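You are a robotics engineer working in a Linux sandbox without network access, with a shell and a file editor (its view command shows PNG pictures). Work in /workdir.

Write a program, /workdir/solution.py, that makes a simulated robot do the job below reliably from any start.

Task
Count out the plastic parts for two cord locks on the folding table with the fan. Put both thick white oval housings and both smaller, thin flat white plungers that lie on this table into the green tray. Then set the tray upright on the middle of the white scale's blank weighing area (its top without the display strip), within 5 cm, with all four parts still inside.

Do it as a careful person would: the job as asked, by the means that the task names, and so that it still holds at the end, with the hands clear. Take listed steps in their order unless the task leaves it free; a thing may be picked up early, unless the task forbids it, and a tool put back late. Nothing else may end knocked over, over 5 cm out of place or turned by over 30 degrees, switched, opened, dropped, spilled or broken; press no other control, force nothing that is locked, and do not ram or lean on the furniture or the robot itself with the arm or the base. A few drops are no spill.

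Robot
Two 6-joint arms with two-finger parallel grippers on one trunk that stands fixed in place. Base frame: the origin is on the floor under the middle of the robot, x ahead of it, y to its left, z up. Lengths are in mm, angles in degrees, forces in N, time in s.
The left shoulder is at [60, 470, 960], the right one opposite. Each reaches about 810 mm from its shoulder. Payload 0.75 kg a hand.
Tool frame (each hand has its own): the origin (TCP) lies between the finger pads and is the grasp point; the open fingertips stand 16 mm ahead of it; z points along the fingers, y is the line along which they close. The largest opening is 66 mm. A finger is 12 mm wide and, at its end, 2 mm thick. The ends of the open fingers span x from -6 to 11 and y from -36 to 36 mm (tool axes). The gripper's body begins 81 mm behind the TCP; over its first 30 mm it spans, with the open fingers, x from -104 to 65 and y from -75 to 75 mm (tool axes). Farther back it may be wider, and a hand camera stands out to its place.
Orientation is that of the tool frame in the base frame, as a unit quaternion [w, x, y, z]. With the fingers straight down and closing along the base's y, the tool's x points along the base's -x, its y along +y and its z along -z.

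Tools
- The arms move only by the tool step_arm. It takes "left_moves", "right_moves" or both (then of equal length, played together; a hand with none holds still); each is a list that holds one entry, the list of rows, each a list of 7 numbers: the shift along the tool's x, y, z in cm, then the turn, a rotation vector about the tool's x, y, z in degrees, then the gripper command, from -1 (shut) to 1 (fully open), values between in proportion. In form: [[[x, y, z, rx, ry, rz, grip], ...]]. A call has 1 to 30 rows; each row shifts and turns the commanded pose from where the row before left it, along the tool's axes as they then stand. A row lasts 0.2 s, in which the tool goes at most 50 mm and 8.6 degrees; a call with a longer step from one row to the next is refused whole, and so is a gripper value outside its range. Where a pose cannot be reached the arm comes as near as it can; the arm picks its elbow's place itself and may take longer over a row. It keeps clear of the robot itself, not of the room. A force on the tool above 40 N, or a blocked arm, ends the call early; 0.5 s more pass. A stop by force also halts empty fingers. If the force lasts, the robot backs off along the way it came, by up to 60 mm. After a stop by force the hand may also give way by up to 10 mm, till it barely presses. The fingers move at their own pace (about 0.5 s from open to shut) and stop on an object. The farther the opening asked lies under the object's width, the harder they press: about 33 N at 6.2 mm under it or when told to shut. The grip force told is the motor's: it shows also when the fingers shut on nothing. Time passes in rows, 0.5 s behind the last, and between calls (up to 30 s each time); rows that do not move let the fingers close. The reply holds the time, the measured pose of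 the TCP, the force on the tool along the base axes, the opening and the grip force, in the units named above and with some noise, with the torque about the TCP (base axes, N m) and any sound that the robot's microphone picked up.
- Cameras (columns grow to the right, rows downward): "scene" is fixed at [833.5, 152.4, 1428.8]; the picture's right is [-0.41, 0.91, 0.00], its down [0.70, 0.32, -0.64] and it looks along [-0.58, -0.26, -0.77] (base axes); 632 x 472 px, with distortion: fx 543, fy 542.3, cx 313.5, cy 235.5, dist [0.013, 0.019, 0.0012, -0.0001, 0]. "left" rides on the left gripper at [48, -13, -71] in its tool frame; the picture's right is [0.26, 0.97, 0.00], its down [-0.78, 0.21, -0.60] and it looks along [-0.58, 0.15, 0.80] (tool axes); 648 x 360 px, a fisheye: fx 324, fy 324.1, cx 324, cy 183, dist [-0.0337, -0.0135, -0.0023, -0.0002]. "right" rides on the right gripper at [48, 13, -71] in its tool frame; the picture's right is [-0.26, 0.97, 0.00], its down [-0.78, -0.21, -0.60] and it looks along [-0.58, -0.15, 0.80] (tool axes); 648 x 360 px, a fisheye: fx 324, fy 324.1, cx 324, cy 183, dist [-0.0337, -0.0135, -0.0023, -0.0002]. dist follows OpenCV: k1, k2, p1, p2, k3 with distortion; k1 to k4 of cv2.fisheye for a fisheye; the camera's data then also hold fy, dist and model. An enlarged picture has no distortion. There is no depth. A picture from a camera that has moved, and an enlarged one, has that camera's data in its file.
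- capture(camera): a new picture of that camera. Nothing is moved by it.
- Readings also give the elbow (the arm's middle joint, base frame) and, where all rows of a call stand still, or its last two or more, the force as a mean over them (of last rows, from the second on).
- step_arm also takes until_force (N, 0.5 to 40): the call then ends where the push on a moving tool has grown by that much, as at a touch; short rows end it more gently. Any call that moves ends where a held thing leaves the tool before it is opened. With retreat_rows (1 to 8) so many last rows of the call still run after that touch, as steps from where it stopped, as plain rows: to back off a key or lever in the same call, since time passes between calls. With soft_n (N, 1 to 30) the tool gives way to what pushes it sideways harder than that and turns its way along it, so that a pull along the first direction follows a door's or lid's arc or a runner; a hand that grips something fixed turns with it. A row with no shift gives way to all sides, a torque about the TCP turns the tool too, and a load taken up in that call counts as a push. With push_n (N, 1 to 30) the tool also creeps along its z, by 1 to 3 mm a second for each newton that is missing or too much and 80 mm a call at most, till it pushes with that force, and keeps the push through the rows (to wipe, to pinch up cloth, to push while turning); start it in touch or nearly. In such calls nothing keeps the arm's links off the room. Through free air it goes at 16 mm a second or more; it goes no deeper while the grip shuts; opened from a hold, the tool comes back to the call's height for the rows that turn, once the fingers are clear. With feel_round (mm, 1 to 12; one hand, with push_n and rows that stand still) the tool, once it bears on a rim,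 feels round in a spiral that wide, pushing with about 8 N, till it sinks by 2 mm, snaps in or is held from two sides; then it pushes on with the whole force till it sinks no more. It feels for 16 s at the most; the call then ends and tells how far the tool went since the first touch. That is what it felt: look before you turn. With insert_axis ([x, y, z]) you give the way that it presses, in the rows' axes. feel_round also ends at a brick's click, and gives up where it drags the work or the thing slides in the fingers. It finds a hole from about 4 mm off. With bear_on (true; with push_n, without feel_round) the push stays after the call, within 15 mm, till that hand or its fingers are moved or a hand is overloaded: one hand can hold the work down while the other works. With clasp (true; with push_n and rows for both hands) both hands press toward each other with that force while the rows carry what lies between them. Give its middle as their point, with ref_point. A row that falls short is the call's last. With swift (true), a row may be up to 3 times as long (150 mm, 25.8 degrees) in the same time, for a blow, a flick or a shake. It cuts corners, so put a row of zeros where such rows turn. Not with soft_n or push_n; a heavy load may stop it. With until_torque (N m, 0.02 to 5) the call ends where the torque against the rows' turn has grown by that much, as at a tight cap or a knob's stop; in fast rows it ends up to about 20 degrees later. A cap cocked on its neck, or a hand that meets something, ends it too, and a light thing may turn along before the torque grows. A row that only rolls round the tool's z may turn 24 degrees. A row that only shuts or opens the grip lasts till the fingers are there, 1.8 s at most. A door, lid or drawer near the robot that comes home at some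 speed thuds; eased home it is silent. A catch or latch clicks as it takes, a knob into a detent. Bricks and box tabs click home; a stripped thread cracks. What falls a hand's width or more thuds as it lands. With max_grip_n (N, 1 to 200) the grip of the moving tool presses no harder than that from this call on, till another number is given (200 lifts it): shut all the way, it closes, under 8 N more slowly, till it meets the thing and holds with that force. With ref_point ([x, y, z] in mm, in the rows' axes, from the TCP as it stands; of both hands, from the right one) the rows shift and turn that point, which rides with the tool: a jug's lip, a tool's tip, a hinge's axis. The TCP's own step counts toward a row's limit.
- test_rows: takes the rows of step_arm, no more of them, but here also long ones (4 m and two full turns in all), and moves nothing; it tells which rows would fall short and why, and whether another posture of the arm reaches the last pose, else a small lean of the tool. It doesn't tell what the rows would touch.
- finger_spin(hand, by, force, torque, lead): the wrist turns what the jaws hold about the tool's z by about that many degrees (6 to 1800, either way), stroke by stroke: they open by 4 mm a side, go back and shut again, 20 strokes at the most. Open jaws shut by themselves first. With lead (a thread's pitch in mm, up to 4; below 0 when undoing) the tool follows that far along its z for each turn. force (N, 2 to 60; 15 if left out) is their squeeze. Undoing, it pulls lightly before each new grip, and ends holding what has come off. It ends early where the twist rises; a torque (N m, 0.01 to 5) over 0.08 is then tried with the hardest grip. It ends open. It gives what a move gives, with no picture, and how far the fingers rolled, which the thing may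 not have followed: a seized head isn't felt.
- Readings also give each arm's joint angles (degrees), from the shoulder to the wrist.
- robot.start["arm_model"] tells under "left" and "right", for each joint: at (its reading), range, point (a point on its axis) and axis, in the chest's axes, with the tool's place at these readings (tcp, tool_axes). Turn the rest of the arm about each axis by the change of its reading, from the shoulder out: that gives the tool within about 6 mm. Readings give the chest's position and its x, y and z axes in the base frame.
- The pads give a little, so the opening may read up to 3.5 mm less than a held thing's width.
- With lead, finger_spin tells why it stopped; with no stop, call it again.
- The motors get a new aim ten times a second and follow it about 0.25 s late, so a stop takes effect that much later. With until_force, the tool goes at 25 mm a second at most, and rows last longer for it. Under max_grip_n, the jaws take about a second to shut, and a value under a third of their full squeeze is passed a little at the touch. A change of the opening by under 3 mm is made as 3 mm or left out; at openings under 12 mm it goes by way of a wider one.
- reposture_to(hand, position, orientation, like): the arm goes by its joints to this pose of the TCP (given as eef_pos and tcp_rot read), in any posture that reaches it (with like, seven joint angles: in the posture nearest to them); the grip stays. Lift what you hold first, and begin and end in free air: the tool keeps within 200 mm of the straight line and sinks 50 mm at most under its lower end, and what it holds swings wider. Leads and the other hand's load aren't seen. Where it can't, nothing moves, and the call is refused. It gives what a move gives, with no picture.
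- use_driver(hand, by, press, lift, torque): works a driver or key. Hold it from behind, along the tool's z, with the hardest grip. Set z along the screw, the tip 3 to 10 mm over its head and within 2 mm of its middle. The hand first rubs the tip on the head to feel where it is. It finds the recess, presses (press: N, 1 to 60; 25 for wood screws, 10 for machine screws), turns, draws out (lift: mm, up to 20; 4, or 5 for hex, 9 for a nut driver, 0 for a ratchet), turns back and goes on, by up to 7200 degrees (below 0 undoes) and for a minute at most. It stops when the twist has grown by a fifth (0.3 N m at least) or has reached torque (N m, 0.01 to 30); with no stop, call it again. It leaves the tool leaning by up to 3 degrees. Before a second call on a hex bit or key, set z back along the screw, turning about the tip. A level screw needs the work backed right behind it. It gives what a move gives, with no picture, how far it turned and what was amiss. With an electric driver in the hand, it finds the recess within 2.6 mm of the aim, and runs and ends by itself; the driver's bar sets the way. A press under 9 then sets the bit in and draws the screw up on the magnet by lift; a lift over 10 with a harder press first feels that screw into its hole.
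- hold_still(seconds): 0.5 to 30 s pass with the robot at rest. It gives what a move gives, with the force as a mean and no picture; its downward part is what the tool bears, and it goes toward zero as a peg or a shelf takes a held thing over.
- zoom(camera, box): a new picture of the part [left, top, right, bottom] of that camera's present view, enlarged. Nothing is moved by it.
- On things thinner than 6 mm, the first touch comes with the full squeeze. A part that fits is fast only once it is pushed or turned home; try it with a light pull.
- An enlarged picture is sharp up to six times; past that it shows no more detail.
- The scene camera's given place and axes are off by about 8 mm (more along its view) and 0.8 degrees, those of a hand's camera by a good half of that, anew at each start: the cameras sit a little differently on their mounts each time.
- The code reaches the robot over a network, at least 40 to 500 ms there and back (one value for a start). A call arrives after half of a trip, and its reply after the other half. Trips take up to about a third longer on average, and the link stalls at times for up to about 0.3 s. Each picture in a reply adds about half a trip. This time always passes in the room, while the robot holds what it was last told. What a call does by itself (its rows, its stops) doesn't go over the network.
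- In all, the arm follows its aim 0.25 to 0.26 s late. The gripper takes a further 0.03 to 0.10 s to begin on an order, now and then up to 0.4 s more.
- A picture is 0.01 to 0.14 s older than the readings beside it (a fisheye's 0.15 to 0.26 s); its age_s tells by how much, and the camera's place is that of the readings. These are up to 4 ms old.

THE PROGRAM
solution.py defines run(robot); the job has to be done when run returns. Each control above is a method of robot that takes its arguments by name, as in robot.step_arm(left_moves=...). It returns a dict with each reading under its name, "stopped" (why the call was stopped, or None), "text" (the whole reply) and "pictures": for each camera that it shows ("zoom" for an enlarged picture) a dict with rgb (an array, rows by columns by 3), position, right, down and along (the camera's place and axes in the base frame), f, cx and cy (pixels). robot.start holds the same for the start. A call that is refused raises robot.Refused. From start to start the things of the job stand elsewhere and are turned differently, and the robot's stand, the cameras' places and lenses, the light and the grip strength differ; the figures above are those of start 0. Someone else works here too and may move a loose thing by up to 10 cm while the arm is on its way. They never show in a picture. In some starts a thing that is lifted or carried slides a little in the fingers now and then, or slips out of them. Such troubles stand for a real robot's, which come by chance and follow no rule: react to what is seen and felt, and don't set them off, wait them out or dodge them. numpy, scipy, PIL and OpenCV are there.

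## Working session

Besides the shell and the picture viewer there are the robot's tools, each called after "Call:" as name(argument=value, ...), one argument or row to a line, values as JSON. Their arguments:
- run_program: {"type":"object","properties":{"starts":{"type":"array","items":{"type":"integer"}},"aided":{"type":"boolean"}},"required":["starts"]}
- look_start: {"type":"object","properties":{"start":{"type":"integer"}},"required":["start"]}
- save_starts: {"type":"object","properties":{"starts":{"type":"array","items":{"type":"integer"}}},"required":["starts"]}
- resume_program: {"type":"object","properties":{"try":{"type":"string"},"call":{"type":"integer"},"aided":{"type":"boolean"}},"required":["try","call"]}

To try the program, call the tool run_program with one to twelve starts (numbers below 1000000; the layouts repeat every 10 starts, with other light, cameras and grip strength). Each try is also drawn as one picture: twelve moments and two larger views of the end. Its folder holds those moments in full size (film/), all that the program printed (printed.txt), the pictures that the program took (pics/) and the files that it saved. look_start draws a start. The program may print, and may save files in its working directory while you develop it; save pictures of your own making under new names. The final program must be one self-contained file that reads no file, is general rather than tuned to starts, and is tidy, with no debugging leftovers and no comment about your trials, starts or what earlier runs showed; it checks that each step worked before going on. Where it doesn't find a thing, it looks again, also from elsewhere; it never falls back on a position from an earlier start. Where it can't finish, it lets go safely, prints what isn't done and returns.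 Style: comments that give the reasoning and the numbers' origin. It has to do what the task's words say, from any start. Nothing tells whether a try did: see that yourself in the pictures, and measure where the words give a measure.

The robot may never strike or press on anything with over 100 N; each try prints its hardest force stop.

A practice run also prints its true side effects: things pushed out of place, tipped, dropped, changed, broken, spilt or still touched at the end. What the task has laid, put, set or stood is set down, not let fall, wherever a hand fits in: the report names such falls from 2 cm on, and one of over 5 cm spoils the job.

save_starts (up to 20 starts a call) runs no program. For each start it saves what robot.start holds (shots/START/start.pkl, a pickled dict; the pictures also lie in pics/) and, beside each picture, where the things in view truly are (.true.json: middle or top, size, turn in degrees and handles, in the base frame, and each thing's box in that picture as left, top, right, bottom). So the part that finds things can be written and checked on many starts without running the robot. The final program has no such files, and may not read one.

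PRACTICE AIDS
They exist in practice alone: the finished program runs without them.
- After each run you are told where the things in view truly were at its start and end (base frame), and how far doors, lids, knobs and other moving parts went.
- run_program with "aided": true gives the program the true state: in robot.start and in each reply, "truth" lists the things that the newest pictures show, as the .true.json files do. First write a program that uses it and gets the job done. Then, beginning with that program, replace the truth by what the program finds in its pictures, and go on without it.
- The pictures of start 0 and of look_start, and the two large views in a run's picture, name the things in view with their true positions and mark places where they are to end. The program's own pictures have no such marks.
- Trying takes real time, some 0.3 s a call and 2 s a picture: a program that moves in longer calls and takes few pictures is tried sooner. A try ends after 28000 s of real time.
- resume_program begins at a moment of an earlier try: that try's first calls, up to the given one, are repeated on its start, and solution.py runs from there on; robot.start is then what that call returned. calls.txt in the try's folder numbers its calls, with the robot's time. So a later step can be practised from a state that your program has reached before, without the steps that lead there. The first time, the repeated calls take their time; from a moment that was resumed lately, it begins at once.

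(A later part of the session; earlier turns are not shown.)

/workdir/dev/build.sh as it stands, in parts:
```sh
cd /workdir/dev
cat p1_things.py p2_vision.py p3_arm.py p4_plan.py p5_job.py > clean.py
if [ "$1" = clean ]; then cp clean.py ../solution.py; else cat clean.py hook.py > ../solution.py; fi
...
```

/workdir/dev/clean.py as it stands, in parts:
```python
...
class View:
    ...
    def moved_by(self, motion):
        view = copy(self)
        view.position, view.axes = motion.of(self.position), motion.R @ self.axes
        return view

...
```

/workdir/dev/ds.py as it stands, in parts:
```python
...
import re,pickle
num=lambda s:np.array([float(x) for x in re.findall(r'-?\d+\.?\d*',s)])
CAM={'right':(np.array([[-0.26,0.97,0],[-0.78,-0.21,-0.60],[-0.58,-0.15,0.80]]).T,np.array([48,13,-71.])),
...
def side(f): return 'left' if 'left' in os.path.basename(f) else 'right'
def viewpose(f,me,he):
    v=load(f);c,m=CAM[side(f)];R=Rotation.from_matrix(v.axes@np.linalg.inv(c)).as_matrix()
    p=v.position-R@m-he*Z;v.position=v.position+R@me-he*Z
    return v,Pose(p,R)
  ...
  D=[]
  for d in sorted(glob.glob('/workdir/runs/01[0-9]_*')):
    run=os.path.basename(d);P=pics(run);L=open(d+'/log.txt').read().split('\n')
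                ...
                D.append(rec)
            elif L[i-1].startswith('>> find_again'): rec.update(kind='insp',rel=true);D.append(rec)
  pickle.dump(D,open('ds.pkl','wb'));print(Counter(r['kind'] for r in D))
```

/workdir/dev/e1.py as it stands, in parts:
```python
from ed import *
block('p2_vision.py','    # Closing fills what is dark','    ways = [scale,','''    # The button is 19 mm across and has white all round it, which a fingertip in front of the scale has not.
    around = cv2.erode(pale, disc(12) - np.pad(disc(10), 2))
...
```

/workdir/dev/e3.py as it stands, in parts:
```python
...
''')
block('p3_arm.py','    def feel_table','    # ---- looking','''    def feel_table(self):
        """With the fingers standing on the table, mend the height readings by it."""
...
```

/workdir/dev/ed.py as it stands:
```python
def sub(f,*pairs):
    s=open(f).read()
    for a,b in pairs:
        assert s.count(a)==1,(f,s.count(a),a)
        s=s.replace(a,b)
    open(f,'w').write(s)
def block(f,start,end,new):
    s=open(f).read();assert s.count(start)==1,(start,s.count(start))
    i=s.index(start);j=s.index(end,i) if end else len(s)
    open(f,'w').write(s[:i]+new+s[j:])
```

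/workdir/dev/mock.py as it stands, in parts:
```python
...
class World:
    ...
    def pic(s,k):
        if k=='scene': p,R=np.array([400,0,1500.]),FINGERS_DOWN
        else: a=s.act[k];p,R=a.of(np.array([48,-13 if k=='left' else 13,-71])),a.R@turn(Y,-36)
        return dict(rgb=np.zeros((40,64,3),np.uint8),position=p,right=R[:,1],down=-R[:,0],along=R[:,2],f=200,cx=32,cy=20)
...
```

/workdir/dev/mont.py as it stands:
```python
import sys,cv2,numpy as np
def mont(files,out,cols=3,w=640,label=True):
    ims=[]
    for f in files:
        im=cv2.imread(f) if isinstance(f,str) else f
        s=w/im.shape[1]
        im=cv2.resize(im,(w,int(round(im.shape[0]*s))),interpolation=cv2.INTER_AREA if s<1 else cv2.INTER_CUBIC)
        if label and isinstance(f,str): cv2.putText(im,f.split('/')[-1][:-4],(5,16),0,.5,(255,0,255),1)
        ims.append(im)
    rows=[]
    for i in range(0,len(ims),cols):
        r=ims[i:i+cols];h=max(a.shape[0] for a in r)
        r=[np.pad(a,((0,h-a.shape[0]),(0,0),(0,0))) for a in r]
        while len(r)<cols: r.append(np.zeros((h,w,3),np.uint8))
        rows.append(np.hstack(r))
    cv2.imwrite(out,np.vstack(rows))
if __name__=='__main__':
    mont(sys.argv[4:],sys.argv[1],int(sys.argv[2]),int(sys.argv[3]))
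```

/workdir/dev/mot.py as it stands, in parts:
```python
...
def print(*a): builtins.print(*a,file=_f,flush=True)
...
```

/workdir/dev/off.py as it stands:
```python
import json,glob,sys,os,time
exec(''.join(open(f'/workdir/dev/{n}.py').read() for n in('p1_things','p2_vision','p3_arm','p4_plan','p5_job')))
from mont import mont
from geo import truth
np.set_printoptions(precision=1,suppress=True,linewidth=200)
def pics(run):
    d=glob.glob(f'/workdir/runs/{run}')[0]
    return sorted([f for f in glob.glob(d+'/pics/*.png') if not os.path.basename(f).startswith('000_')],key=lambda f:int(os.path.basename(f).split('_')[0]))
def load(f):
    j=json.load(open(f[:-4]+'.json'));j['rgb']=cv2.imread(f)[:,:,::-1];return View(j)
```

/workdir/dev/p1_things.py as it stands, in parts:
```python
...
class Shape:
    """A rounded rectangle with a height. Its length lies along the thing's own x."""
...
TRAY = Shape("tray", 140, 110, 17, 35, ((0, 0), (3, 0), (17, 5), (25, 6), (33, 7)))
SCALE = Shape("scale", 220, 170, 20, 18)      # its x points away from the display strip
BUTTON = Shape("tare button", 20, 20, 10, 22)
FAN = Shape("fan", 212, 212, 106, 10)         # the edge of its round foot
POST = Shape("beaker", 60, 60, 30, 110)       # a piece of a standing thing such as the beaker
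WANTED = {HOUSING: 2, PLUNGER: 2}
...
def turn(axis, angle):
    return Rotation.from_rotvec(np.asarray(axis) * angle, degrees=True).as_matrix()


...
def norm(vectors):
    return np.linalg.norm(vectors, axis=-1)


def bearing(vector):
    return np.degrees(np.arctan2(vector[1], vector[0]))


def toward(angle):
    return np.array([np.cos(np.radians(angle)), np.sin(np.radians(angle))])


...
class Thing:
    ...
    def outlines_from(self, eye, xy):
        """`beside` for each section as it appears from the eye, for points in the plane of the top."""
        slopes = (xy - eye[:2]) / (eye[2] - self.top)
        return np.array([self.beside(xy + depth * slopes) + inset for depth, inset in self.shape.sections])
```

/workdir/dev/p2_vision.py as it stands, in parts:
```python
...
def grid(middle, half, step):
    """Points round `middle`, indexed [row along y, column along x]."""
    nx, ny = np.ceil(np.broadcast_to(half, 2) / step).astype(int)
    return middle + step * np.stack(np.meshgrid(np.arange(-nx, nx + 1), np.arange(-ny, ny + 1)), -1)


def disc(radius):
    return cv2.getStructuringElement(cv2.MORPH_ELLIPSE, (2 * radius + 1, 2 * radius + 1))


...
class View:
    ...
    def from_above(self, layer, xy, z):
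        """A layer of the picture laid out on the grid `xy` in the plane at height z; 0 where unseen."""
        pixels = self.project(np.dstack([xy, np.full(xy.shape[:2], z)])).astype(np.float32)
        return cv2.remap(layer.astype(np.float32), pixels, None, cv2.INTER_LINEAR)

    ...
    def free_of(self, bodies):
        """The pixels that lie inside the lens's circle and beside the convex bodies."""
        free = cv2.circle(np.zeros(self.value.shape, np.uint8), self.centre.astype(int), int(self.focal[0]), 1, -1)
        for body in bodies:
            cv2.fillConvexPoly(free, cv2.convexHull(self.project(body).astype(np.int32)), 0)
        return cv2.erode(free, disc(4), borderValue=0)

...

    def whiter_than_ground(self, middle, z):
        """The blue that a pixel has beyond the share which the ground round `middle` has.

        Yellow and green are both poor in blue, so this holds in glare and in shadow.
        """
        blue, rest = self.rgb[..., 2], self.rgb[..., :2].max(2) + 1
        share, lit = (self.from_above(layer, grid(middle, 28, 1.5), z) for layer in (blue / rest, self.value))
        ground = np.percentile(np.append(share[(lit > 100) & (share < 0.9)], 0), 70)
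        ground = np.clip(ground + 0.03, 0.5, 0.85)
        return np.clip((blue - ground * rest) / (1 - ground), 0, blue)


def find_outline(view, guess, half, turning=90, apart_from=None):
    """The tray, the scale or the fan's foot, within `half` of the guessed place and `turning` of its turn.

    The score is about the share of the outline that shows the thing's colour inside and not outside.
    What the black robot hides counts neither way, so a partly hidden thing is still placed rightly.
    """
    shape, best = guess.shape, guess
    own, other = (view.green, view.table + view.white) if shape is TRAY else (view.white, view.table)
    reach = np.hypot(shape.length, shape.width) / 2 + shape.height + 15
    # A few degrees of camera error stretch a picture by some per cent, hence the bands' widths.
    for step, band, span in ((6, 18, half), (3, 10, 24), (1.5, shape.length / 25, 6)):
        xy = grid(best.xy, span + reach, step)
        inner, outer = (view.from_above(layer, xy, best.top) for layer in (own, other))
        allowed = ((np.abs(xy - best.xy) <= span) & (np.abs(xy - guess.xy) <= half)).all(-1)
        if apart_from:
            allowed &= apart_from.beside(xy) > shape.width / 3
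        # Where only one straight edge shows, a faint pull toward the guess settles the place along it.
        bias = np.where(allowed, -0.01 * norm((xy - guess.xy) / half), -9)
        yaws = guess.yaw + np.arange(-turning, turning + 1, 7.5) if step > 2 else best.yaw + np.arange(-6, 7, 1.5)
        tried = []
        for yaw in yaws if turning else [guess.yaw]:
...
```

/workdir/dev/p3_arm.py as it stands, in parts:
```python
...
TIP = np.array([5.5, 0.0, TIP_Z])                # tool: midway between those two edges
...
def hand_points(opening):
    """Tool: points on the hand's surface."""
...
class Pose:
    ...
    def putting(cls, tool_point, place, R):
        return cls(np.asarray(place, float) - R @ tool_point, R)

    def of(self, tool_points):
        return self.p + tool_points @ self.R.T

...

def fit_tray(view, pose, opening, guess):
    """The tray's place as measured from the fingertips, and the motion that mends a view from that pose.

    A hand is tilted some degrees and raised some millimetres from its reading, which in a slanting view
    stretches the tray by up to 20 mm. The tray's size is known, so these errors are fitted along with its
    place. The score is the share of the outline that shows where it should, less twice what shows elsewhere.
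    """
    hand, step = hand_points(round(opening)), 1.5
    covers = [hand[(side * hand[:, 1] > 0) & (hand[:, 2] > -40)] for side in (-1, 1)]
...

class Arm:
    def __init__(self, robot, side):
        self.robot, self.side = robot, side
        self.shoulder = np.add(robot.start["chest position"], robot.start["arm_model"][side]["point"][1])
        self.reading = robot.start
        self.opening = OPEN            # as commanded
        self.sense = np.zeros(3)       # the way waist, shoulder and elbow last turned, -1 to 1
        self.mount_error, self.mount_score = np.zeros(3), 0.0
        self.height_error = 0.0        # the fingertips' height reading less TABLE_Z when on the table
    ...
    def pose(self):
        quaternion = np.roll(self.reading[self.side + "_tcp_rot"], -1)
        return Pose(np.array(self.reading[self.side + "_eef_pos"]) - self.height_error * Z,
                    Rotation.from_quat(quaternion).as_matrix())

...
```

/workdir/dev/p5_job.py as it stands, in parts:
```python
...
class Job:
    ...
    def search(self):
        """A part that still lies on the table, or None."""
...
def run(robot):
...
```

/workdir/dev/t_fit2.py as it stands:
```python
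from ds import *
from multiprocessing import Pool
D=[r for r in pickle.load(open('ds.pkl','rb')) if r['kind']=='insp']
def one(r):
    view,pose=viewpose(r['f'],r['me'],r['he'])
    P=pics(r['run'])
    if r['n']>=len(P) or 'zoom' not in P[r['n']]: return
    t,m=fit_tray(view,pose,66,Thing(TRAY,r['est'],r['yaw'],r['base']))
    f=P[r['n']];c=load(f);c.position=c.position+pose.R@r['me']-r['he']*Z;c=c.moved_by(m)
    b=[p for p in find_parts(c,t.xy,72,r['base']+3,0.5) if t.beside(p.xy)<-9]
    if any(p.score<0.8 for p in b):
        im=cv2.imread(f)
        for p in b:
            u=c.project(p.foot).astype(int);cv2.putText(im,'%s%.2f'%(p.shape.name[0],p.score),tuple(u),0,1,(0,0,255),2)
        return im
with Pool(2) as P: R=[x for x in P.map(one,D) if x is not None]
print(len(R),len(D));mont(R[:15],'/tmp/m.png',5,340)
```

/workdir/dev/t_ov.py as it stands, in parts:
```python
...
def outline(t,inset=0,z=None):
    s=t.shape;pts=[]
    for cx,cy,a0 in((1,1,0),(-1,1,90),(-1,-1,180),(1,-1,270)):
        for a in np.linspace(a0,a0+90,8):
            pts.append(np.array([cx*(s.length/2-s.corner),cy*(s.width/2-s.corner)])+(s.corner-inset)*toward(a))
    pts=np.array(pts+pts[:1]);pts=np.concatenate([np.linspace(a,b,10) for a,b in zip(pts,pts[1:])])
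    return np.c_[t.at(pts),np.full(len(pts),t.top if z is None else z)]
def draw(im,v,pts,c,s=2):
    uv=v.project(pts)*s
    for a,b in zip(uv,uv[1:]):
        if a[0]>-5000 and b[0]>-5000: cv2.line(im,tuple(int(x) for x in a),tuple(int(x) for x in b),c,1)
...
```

```bash
cd /workdir/dev; sed -n '98,129p;268,285p;318,336p' ../runs/013_start105/log.txt | cut -c1-190; python3 - <<'E'
from off import *
P=pics('013_start105')
mont([P[i-1] for i in (31,32,33,34,76,77,78,89,90)],'/tmp/m.png',3,560)
E
```

```text
>> search  call 67 t=103
   find_parts pic25 -> [plunger(395,-43 y240 b0 s0.93 err[ 8 10])]
>> fetch  plunger(395,-43 y240 b0 s0.93 err[ 8 10]) call 69 t=103
>> watch  tray(453,-29 y-92 b0 s0.91 err[-6 10]) right call 69 t=103
   find_outline pic26 -> tray(478,-66 y-92 b0 s0.52 err[ 19 -27])
   find_outline pic27 -> tray(471,-23 y-93 b0 s0.33 err[12 16])
>> choose_grasp  right plunger(395,-43 y240 b0 s0.93 err[ 8 10])  call 71 t=103
   cheapest -> C(7.7 right P([326.3 -56.8 802.7] h22 t10)   st469)
   move right P([326.3 -56.8 802.7] h22 t10) err [-0.5 -1.3  3. ] F [2.1 2.7 4.9] via P([354.7 -68.2 824. ] h35 t10)
   find_outline pic29 -> tray(478,-50 y-90 b0 s0.55 err[ 19 -11])
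   follow -> tray(453,-12 y-90 b0 s0.91 err[-6 27])
   find_outline pic28 -> tray(472,-27 y-89 b0 s0.22 err[13 12])
   find_parts pic28 -> [plunger(390,-39 y242 b0 s0.92 err[ 3 14])]
   cheapest -> C(31.8 right P([390.1 -38.7 700. ] h-6 t30) 20  st502)
>> pick  C(31.8 right P([390.1 -38.7 700. ] h-6 t30) 20  st502) call 74 t=112
   move right P([360.2 -35.6 752. ] h-6 t30) err [1.4 2.9 0.9] F [-4.  -8.   5.1] via P([342.9 -46.8 778.6] h8 t20)
   find_parts pic30 -> [plunger(382,-34 y242 b0 s0.90 err[-5 19])]
   move right P([367.3 -32.2 730.9] h-6 t30) err [-2.2 -0.8 -0.3] F [ -7.2 -13.2   6.6] 
   find_parts pic31 -> [plunger(380,-35 y242 b0 s0.89 err[-7 18])]
   move right P([382.2 -35.  715.5] h-6 t30) err [ 0.5  1.  -0. ] F [ -7.6 -13.9   7.5] 
   find_parts pic32 -> [plunger(377,-36 y242 b0 s0.83 err[-10  17])]
   move right P([379.7 -36.  712.5] h-6 t30) err [ 0.2 -3.3 -3.5] F [ 3.3  8.2 -1.2] 
   touch right [709.0, 708.7, 709.2, 707.9, 704.6, 704.7, 704.4] xyerr [0.8 1.5] z 704.5 F [ -4.8 -11.7   6.9]
   FELT 2.0 total 1.4 lean 31
   find_parts pic33 -> [plunger(373,-35 y242 b0 s0.80 err[-14  18])]
   move right P([380.5 -34.4 712. ] h-6 t31) err [-1.3 -1.1 -4.1] F [  9.2  16.2 -10.7] 
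   move right P([379.2 -35.6 712. ] h-6 t30) err [-0.5 -0.8 -0.6] F [  8.4  15.4 -10.9] 
   move right P([375.7 -35.  712.5] h-6 t30) err [ 0.2 -2.3 -0.6] F [-0.3 -2.1 -9.6] 
   touch right [711.9, 715.2, 714.4, 712.0, 709.8, 705.9, 705.4, 703.0, 702.6, 702.6] xyerr [1.5 3.3] z 702.6 F [0.4 0.5 6.1]
   FELT 0.1 total 1.5 lean 30
   find_parts pic34 -> [plunger(374,-35 y242 b0 s0.83 err[-13  18])]
!! SETBACK the fingers are shut on nothing
   cheapest -> C(9.5 right P([395.1 -30.4 700. ] h84 t10) 12  st528)
>> pick  C(9.5 right P([395.1 -30.4 700. ] h84 t10) 12  st528) call 224 t=299
   move right P([394.  -40.8 759.1] h84 t10) err [-0.6  3.1  1.4] F [-13.  -14.7   2.3] via P([355.6 -53.1 773. ] h53 t13)
   find_parts pic73 -> [plunger(396,-46 y264 b0 s0.66 err[1 7])]
   move right P([395.5 -51.3 733.7] h84 t10) err [-0.9 -0.3 -1.1] F [3.4 3.1 5.1] 
   find_parts pic74 -> [plunger(393,-48 y264 b0 s0.66 err[-2  5])]
   move right P([393.2 -46.9 714.2] h84 t10) err [1.5 1.2 1.7] F [ -8.8 -11.2   5.6] 
   find_parts pic75 -> [plunger(393,-46 y262 b0 s0.70 err[-2  7])]
   move right P([392.7 -44.9 711.2] h84 t10) err [1.7 1.4 1. ] F [3.8 3.6 4.1] 
   touch right [712.2, 708.1, 705.8, 704.8, 704.6, 704.1, 704.0, 704.0] xyerr [1.2 2.1] z 704.2 F [12.3 15.7  4.5]
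   FELT 3.2 total 2.1 lean 11
   find_parts pic76 -> [plunger(391,-49 y261 b0 s0.76 err[-4  4])]
   TRUTH moved green parts tray [454.0, -35.0, 717.0] -> [451.0, -40.0, 717.0] 85.0 tilt 0 foot 700.0
   move right P([393.9 -42.8 712. ] h84 t11) err [-3.8 -6.2 -7.4] F [12.1 14.7 -9.9] 
   move right P([390.1 -49.  712. ] h84 t10) err [ 0.3  0.1 -0.5] F [ 12.3  14.4 -10.6] 
   move right P([390.7 -48.4 711.2] h84 t10) err [-0.4 -0.7  0.5] F [ 6.   6.4 -7.9] 
   touch right [711.7, 712.0, 711.8, 711.4] xyerr [-0.3  0.8] z 711.0 F [4.2 4.5 0.6]
   FELT 10.2 total 12.3 lean 10
   cheapest -> C(15.2 right P([313.1 -17.7 789.2] h-8 t20)   st499)
   move right P([313.1 -17.7 789.2] h-8 t20) err [ 0.7 -0.3  5.1] F [2.  2.9 5.2] via P([349.6 -42.1 823.5] h21 t10)
   find_outline pic86 -> tray(471,-58 y-94 b0 s0.53 err[ 20 -11])
   follow -> None
   find_outline pic85 -> tray(456,-34 y-97 b0 s0.28 err[ 5 13])
   find_parts pic85 -> [plunger(391,-34 y261 b0 s0.89 err[ 3 18]) housing(454,9 y98 b0 s0.83 err[13 22])]
   cheapest -> C(19.4 right P([390.6 -33.5 700. ] h171 t20) 18  st518)
>> pick  C(19.4 right P([390.6 -33.5 700. ] h171 t20) 18  st518) call 287 t=369
   move right P([370.4 -30.3 756.4] h171 t20) err [1.8 1.  1.5] F [-4.1 -6.8  4.9] via P([341.3 -29.6 775.4] h81 t20)
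   find_parts pic87 -> [plunger(387,-34 y261 b0 s0.87 err[-1 18])]
   move right P([377.6 -32.  732.7] h171 t20) err [-1.5 -0.7 -1. ] F [ -8.2 -14.9   4.8] 
   find_parts pic88 -> [plunger(385,-34 y261 b0 s0.76 err[-3 18])]
   move right P([387.  -34.3 714.7] h171 t20) err [0.6 0.1 1.6] F [-5.7 -8.4  6.1] 
   find_parts pic89 -> [plunger(383,-35 y264 b0 s0.61 err[-5 17])]
   move right P([385.  -35.3 711.7] h171 t20) err [ 1.1 -1.5 -0.5] F [2.  4.2 4.7] 
   touch right [711.2, 707.4, 707.1, 706.1, 703.7, 703.6, 703.6] xyerr [-0.2  1.7] z 703.6 F [2.4 9.2 8.3]
   FELT 1.8 total 2.9 lean -21
   find_parts pic90 -> [plunger(383,-35 y264 b0 s0.62 err[-5 17])]
   grip right 0 -> 17.3 P([384.1 -34.  701.7] h171 t20)
```

View /tmp/m.png

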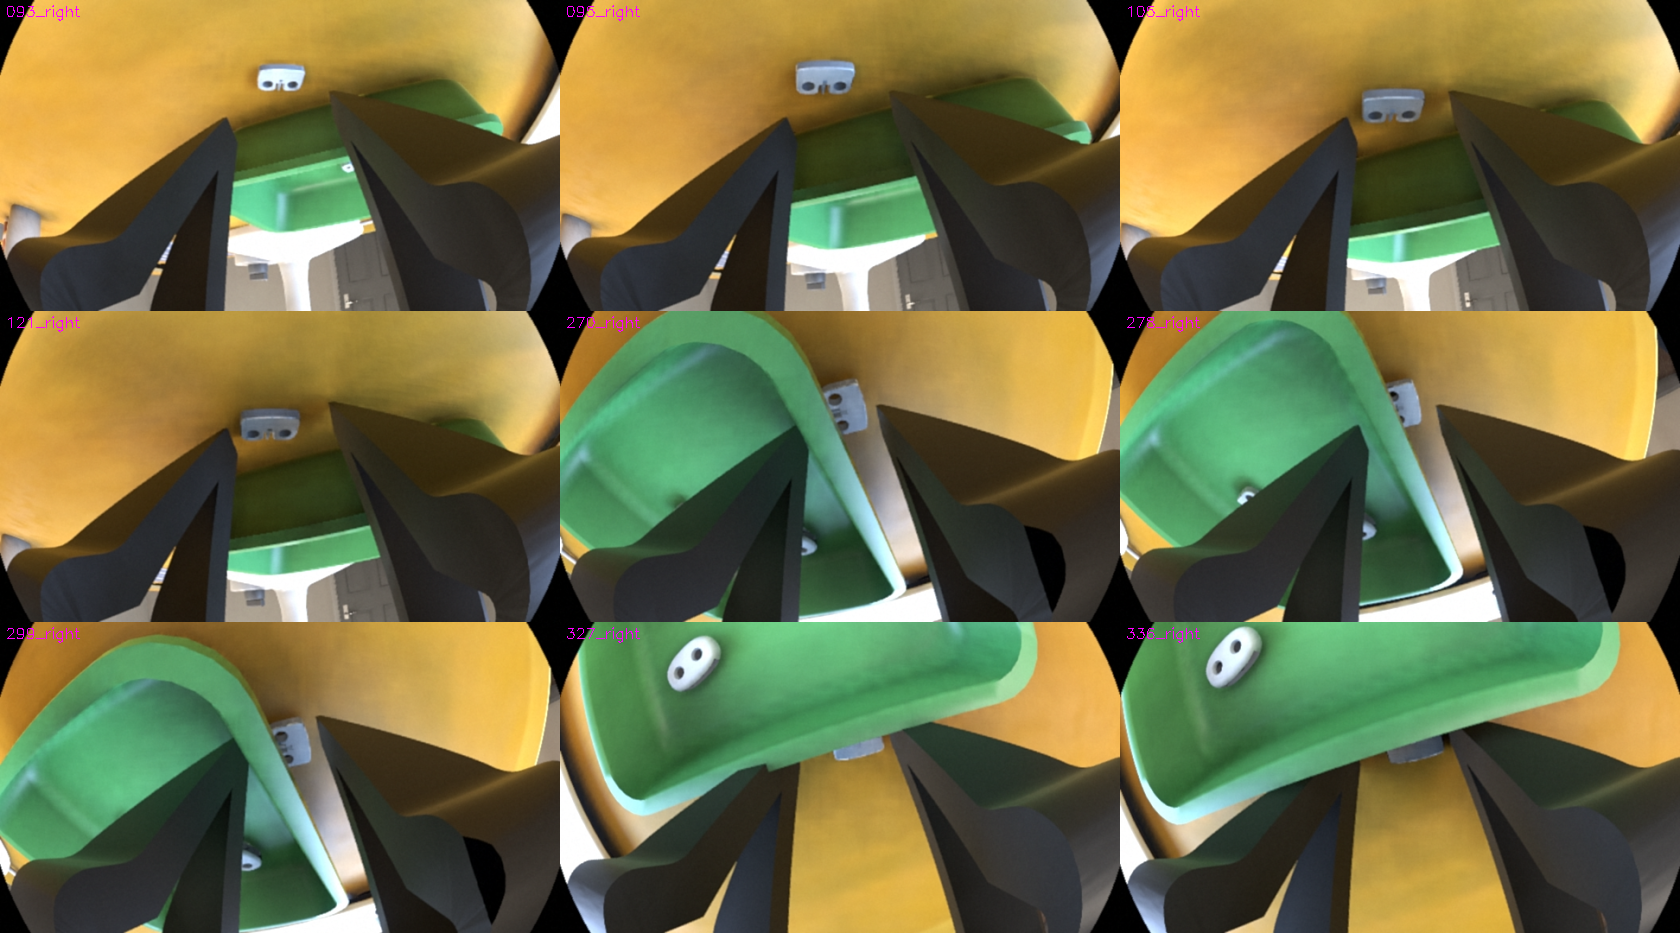

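```bash
cd /workdir/dev; python3 - <<'E'
import re,glob,numpy as np
num=lambda s:[float(x) for x in re.findall(r'-?\d+\.?\d*',s)]
F=[];M=[];L=[]
for f in glob.glob('/workdir/runs/013_*/log.txt'):
    for l in open(f):
        if l.startswith('   ease'):
            d=-np.diff(num(l.split(']')[0]));F.append(d[0]);M+=list(d[1:-1]);L.append(d[-1])
print(np.sort(F)[:8].round(1),np.sort(M)[:8].round(1),np.sort(L)[:8].round(1))
from ed import *
sub('p2_vision.py',('''    def whiter_than_ground(self''','''    def colours_of(self, shape):
        """The layer that shows a large thing, and the one that shows what may lie round it."""
        return (self.green, self.table + self.white) if shape is TRAY else (self.white, self.table)

    def whiter_than_ground(self'''),
("    own, other = (view.green, view.table + view.white) if shape is TRAY else (view.white, view.table)\n",""),
("for layer in (own, other))","for layer in view.colours_of(shape))"))
block('p3_arm.py','def fit_tray(','class Arm:','''def fit_outline(view, pose, opening, guess):
    """The tray or the scale as placed from the fingertips, and the motion that mends views from that pose.

    A hand is tilted some degrees and raised some millimetres from its reading, which in a slanting view
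    stretches a thing by up to a sixth. Its size is known, so these errors are fitted along with its place.
    The score is the share of the outline that shows where it should, less twice what shows elsewhere.
    """
    hand, step = hand_points(round(opening)), 1.5
    covers = [hand[(side * hand[:, 1] > 0) & (hand[:, 2] > -40)] for side in (-1, 1)]
    if opening < 30:   # the part between the fingers
        covers.append(TIP + list(itertools.product((-15, 15), (-12, 12), (-10, 4))))
    xy = grid(guess.xy, guess.shape.length, step)
    beside = guess.outlines_from(view.position, xy).min(0)
    free, own = (view.from_above(layer, xy, guess.top) > 0.5
                 for layer in (view.free_of(map(pose.of, covers)), view.colours_of(guess.shape)[0]))
    # The opening takes away what is no wider than a part.
    own = free * cv2.morphologyEx((own & (beside < 35) | ~free).astype(np.uint8), cv2.MORPH_OPEN, disc(7))
    if own[beside < -20].sum() <= 0.5 * free[beside < -20].sum():
        return replace(guess, score=0.0), None
    # Both things are convex, so an edge that lies inside the hull belongs to something in front.
    hull = cv2.fillConvexPoly(0 * own, cv2.convexHull(cv2.findNonZero(own)), 1)
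    edge = (own > cv2.erode(hull, disc(2))) & ndimage.binary_dilation(free > own) & ndimage.binary_erosion(free)
    rays = np.insert(xy[edge], 2, guess.top, axis=1) - view.position

    def outcome(errors):
        """Six errors, each in units of its usual size."""
        x, y, yaw, tilt_x, tilt_y, height = errors * [25, 25, 8, 3.5, 3.5, 6]
        thing = replace(guess, xy=guess.xy + [x, y], yaw=guess.yaw + yaw)
        motion = Pose.putting(pose.of(TIP), pose.of(TIP) + height * Z, turn([tilt_x, tilt_y, 0], 1))
        eye, lines = motion.of(view.position), rays @ motion.R.T
        # Blur widens a thing by about a step. On a shaded outer wall its colour may end at any depth.
        gaps = thing.outlines_from(eye, eye[:2] + lines[:, :2] * (thing.top - eye[2]) / lines[:, 2:]) - step
        return thing, motion, np.minimum(gaps[0], 0) + np.maximum(gaps.min(0), 0)

    # A point's pull fades beyond `near` mm. Some ten neighbours err together by 1.5 mm, so each counts as 5.
    errors = np.zeros(6)
    for near in (12, 3):
        errors = least_squares(lambda e: np.r_[near * np.arctan(outcome(e)[2] / near) / 5, e], errors).x
    thing, motion, gaps = outcome(errors)
    score = np.where(np.abs(gaps) < 3, step, -2 * step).sum() / (2 * (guess.shape.length + guess.shape.width))
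    return replace(thing, score=score), motion


''')
import subprocess
subprocess.run("sed -i 's/fit_tray/fit_outline/g' p5_job.py hook.py mock.py t_fit.py t_fit2.py",shell=True)
sub('ds.py',("        m=re.search(r'find_outline pic(\\d+) -> tray","""        m=re.search(r'find_outline pic(\\d+) -> scale\\((-?\\d+),(-?\\d+) y(-?\\d+) b(\\d+) s(\\S+) err\\[(.*)\\]',l)
        if m and (L[i-1].startswith('>> find_again') or L[i+1].startswith('>> grasp_tray')):
            f=P[int(m[1])-1];est=np.array([float(m[2]),float(m[3])]);s=side(f)
            D.append(dict(run=run,n=int(m[1]),f=f,me=me[s][0],he=he[s],est=est,yaw=float(m[4]),base=700.,score=float(m[6]),rel=est-num(m[7]),kind='sc2' if L[i+1].startswith('>> grasp_tray') else 'sc1' if 'choose_tray' in L[i+1] else 'sc3'))
        m=re.search(r'find_outline pic(\\d+) -> tray"""),
("            elif L[i-1].startswith('>> find_again')","            elif L[i-1].strip().startswith('follow') and any('find_parts pic%s '%m[1] in x for x in L[i+1:i+3]): rec.update(kind='near',rel=true);D.append(rec)\n            elif L[i-1].startswith('>> find_again')"),
("runs/01[0-9]_*","runs/01[0-2]_*"))
E
python3 ds.py
cat > t_fit.py <<'E'
from ds import *
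from multiprocessing import Pool
D=pickle.load(open('ds.pkl','rb'))
def one(r):
    kind=r['kind'];view,pose=viewpose(r['f'],r['me'],r['he'])
    t,m=fit_outline(view,pose,17 if kind=='held' else 66,Thing(SCALE if kind[0]=='s' else TRAY,r.get('believed',r['est']),r['yaw'],r['base']))
    h=bearing(-pose.R[:,0]);ax=np.c_[toward(r['yaw']+r['hold'][0] if 'hold' in r else h+90),toward(h)]
    return [*(r['est']-r['rel'])@ax,*(t.xy-r['rel'])@ax,100*t.score,(m.of(pose.of(TIP))-pose.of(TIP))[2] if m else 0],t.xy-r.get('true',r['rel'])
with Pool(2) as P: R=P.map(one,D)
for k in('wall1','wall2','held','insp','near','sc1','sc2','sc3'):
    E=np.array([x[0] for x,r in zip(R,D) if r['kind']==k]);print(k,len(E),'mean',E.mean(0),'sd',E.std(0),'min',E.min(0),'max',E.max(0))
    if k in('near','sc2'): print(np.sort(E[:,4])[:10])
A=[]
for i,r in enumerate(D):
    if r['kind']=='sc2' and D[i+2]['kind']=='wall2': A.append([norm(r['est']-r['rel']-R[i+2][1]),norm(R[i][1]-R[i+2][1])])
print('placing error old scale fit',np.array(A)[:,0],'\nnew',np.array(A)[:,1])
E
OMP_NUM_THREADS=1 python3 t_fit.py
```

```text
[1.5 2.1 3.5 3.7 4.  4.1 4.1 4.5] [4.3 4.7 4.8 5.3 5.3 5.5 5.8 5.9] [3.  3.4 3.6 4.7 4.8 5.1 5.3 5.7]
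Counter({'insp': 193, 'held': 86, 'near': 44, 'sc3': 31, 'sc2': 28, 'wall1': 28, 'wall2': 28, 'sc1': 22})
wall1 28 mean [-3.1  2.7 -1.2 -1.  71.  -1.3] sd [ 5.1 10.6  3.2  8.4 10.1  1.9] min [-13.2 -19.3  -8.2 -22.2  50.1  -4.9] max [ 7.8 28.1  5.1 15.3 84.6  3.4]
wall2 28 mean [-3.7  3.4 -2.  -0.4 50.1 -0.6] sd [ 5.6 11.1  1.5  8.   8.5  1.8] min [-19.2 -21.4  -4.1 -17.6  35.1  -5. ] max [ 5.2 30.5  3.7 16.4 69.9  2.4]
held 86 mean [-2.2  2.  -1.  -0.8 32.  -0.8] sd [5.2 5.3 2.8 3.2 5.9 1.8] min [-10.9  -8.   -8.8  -6.8  15.9  -5.8] max [16.6 22.1  7.4 20.2 52.8  5. ]
insp 193 mean [-1.1  3.9  2.1 -1.8 81.5 -2.6] sd [6.8 8.2 6.5 3.4 7.2 1.7] min [-21.3 -18.5 -13.2 -12.5  57.  -11.3] max [14.9 29.  12.3  5.  99.6  1.2]
near 44 mean [-0.5  3.2  2.5 -0.9 58.5 -1.3] sd [ 9.9  8.7  8.1  6.8 11.9  1.3] min [-21.3 -16.2 -17.3 -13.6  35.1  -4.8] max [17.5 22.  15.9 10.1 80.7  1.7]
[35.1 38.4 41.1 41.7 42.3 42.6 43.2 43.5 45.  46.2]
sc1 22 mean [-5.3  0.2 -1.   2.2 71.1  6.9] sd [7.4 9.9 4.6 3.6 6.9 1.7] min [-17.  -15.4 -11.6  -2.6  48.3   2.4] max [11.6 22.3  7.1 10.6 79.8 10.4]
sc2 28 mean [ 2.1 -2.5  7.  -3.5 63.4  5.3] sd [10.3  6.9  9.   7.5 12.1  3. ] min [-19.5 -18.  -12.7 -29.5  40.8   0.1] max [30.5 11.6 30.9  8.4 92.5 16.8]
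[40.8 41.5 42.5 46.2 53.3 54.2 56.3 59.  60.  60. ]
sc3 31 mean [-6.6  2.2 -5.8  3.1 23.3  2.6] sd [ 7.9 11.7  7.   9.5 33.9  3.8] min [-21.  -21.3 -21.  -21.2   0.    0. ] max [10.2 21.6  9.9 21.6 78.1 10. ]
placing error old scale fit [26.4 51.6  3.7 24.   8.9 18.5 11.1  9.1 13.7  5.4  9.5 13.7 15.3  1.4  1.4 22.1  8.8 27.9 12.8  9.9 12.3  8.6 12.   2.6 10.3 14.1 12.9  3.8] 
new [11.3 29.8 37.  30.1 27.6 13.8  5.3  5.5 15.9  5.9  5.5 17.4 11.7  3.8  4.8 11.  12.   9.5  5.1  9.2 10.9 10.4  9.6  5.1 23.1  3.6 11.4  2.4]
```

```bash
cd /workdir/dev; grep -c fit_outline p3_arm.py p5_job.py; cat > t_sc.py <<'E'
from ds import *
from t_ov import outline,draw
D=[r for r in pickle.load(open('ds.pkl','rb')) if r['kind']=='sc2']
ims=[]
for r in D:
    view,pose=viewpose(r['f'],r['me'],r['he'])
    g=Thing(SCALE,r['est'],r['yaw']);t,m=fit_outline(view,pose,66,g)
    im=cv2.imread(r['f']);w=(view.white>.5).astype(np.uint8);im[w>cv2.erode(w,disc(1))]=(0,160,0);im=cv2.resize(im,None,fx=2,fy=2)
    draw(im,view,outline(g),(0,0,255));draw(im,view.moved_by(m),outline(t),(255,0,0))
    s='%s old%s new%s'%(r['run'],(r['est']-r['rel']).round(),(t.xy-r['rel']).round())
    cv2.putText(im,s,(10,700),0,1.3,(255,255,255),2);ims.append((norm(t.xy-r['rel']),im))
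mont([im for _,im in sorted(ims,key=lambda x:-x[0])[:6]],'/tmp/m.png',2,800)
E
python3 t_sc.py
```

```text
p3_arm.py:1
p5_job.py:3
```

View /tmp/m.png

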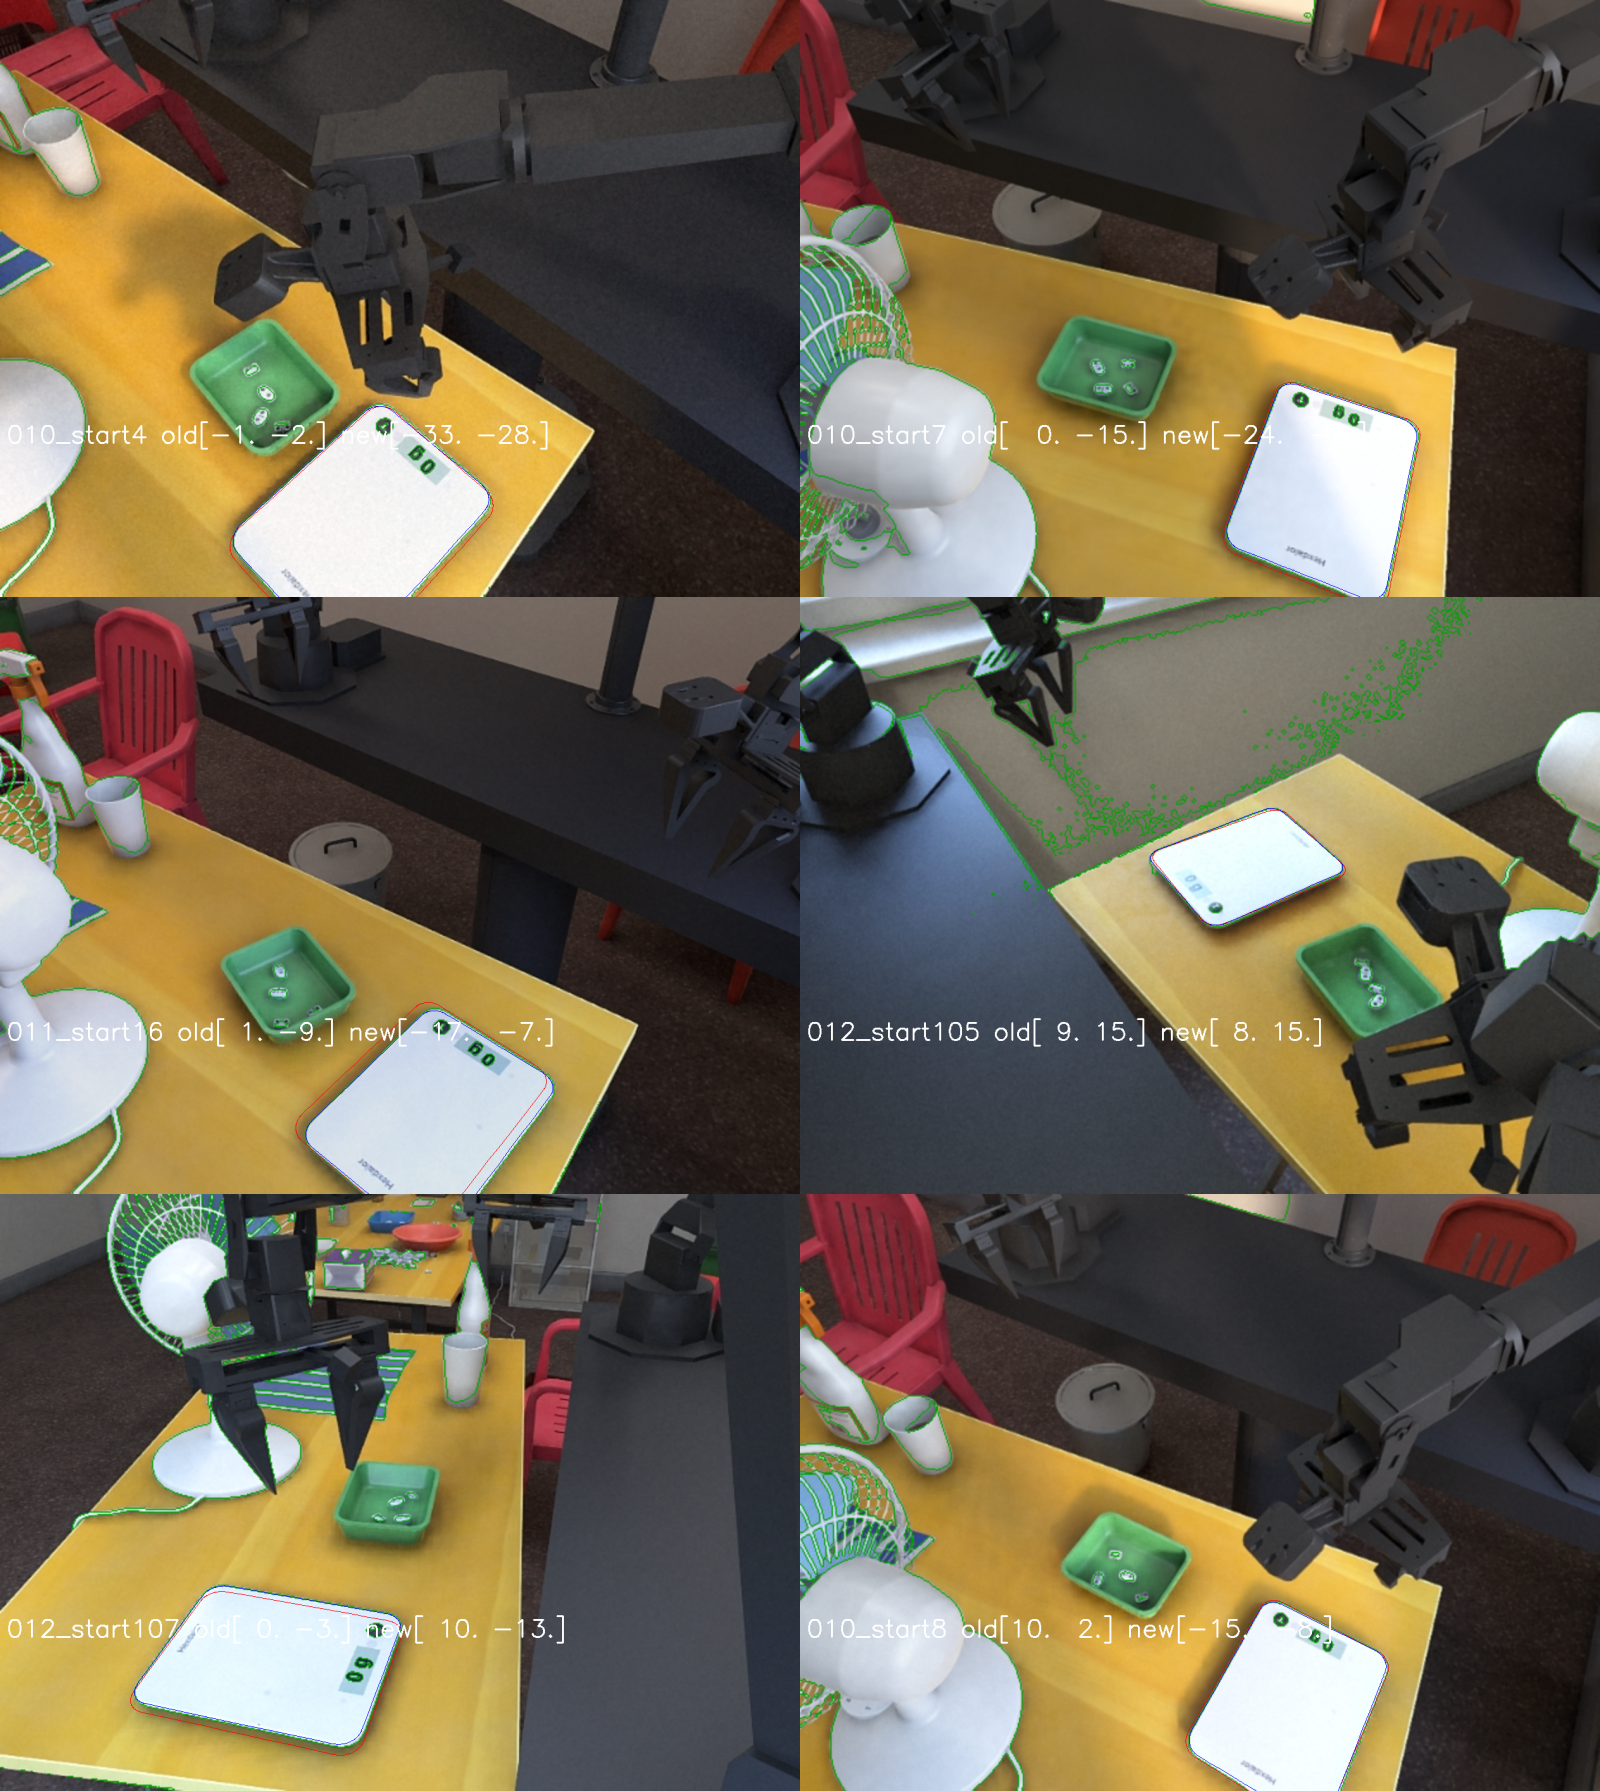

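```bash
cd /workdir/dev; python3 - <<'E'
from ed import *
sub('ds.py',("        if m and (L[i-1].startswith('>> find_again') or","        if m and 'scene' not in P[int(m[1])-1] and (L[i-1].startswith('>> find_again') or"))
sub('p1_things.py',('SCALE = Shape("scale", 220, 170, 20, 18)      # its x points away from the display strip','SCALE = Shape("scale", 220, 170, 20, 18, ((0, 2.5),))   # its x points away from the display strip'),
('FAN = Shape("fan", 212, 212, 106, 10)         #','FAN = Shape("fan", 212, 212, 106, 10)                   #'),
('POST = Shape("beaker", 60, 60, 30, 110)       #','POST = Shape("beaker", 60, 60, 30, 110)                 #'))
E
python3 ds.py; OMP_NUM_THREADS=1 python3 t_fit.py | tail -6; sed -n '/def inspect/,/def viewpoints/p;/def lay_in_tray/,/# ---- the tray/p' p5_job.py
```

```text
Counter({'insp': 193, 'held': 86, 'near': 44, 'sc3': 31, 'wall1': 28, 'wall2': 28, 'sc1': 22, 'sc2': 16})
sc1 22 mean [-5.3  0.2 -1.6  0.2 72.4 -0.6] sd [7.4 9.9 4.9 3.4 3.9 1.3] min [-17.  -15.4 -11.1  -4.9  63.8  -3.7] max [11.6 22.3  4.7  7.3 79.2  2.1]
sc2 16 mean [ 0.1 -1.2  0.2 -4.1 60.8  1. ] sd [6.7 6.6 5.6 3.7 8.3 1.4] min [-19.5 -11.6 -13.8 -11.1  40.8  -2. ] max [ 8.7 11.6  7.3  4.  71.   3.7]
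[40.8 46.2 53.3 54.2 59.  60.  60.4 62.7 62.7 64. ]
sc3 31 mean [-6.6  2.2 -5.8  2.2 23.2  0.1] sd [ 7.9 11.7  6.9  9.1 33.8  0.8] min [-21.  -21.3 -21.  -21.2   0.   -2.6] max [10.2 21.6  9.9 21.6 78.1  2.7]
placing error old scale fit [11.1  9.1  5.4  9.5 15.3  1.4  1.4 22.1 27.9 12.8  9.9  8.6  2.6 14.1 12.9  3.8] 
new [ 3.   7.1  4.5  4.9  8.6  0.7  0.3 14.3  7.4  3.   8.9 11.2  4.   5.8  7.9  2. ]
    def inspect(self, thing, distance):
        """Look down on the tray or the scale; a second time if it turns out to stand elsewhere."""
        for _ in range(2):
            arm = self.take_up(self.best_look(thing.foot, distance, f"look at the {thing.shape.name}"), thing.foot)
            view = arm.look()
            expected, thing = thing, self.find_again(view, thing)
            # Within 20 mm of the aim, the fingers hide none of the tray's floor.
            if norm(thing.xy - expected.xy) < 20:
                break
        return arm, view, thing

    def find_again(self, view, thing):
        seen = likeliest(find_outline(view, thing, MOVED))
        if not seen:
            self.lost = True
            raise Setback(f"the {thing.shape.name} is not where it was")
        return seen

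    def look_into_tray(self):
        room = self.room
        # From 260 mm the picture holds the whole tray, from 340 mm the scale under it too.
        arm, view, tray = self.inspect(room.tray, 340 if room.tray.base > TABLE_Z else 260)
        if max(tray.base, room.support(tray.xy)) > TABLE_Z:
            room.scale = self.find_again(view, room.scale)
            tray = find_outline(view, replace(tray, base=room.support(tray.xy)), 20, 15)
        close = arm.zoom(view.box_round(tray.foot, 85))
        fitted, motion = fit_outline(view, arm.pose, arm.width, tray)
        if fitted.score > SURE:
            tray, close = fitted, close.moved_by(motion)
            if tray.base > TABLE_Z:
                room.scale = self.find_again(view.moved_by(motion), room.scale)
        room.tray = tray
        room.contents = [part for part in find_parts(close, tray.xy, 72, tray.base + TRAY_FLOOR)
                         if tray.beside(part.xy) < -TRAY_WALL]

    def viewpoints(self):
    def lay_in_tray(self, grasp, watch):
        """Or, if this arm cannot reach into the tray, on the table for the other arm."""
        room, arm = self.room, grasp.arm
        room.nearby.remove(grasp.thing)
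        for _ in range(6):
            inside = cheapest(room.part_places(grasp))
            place = (inside or cheapest((replace(way, cost=way.cost + rank)
                                         for rank, stop in enumerate(room.stops(grasp.thing))
                                         for way in room.ways_down(grasp, stop.foot)), "pass the part on")).pose
            above = (self.clear_height() - place.of(TIP)[2]) * Z
            self.travel(arm, place.shifted(above), pace=16)
            moved = watch.follow(room.tray)
            if moved:
                room.move_tray(moved)
                continue
            # As much of the rim as shows beside the shut fingers mends the error of the looks from farther off.
            seen, _ = fit_outline(arm.look(), arm.pose, arm.width, room.tray)
            if inside and seen.score > GLIMPSED:
                spot = room.tray.own(place.of(TIP))
                place = place.shifted(np.append(seen.at(spot) - room.tray.at(spot), 0))
                room.move_tray(seen)
                arm.move(place.shifted(above), pace=10, settle=0)
            # A part that hangs askew reaches up to 7 mm below the fingertips.
            if arm.ease_to(place.shifted(12 * Z), Z):
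                break
            room.tried.append(place)
        else:
            raise Setback("the way down into the tray is not clear")
        self.delivered += bool(inside)
        arm.lower_to_touch(place.of(TIP))
        arm.grip(arm.width + 10)

    # ---- the tray
```

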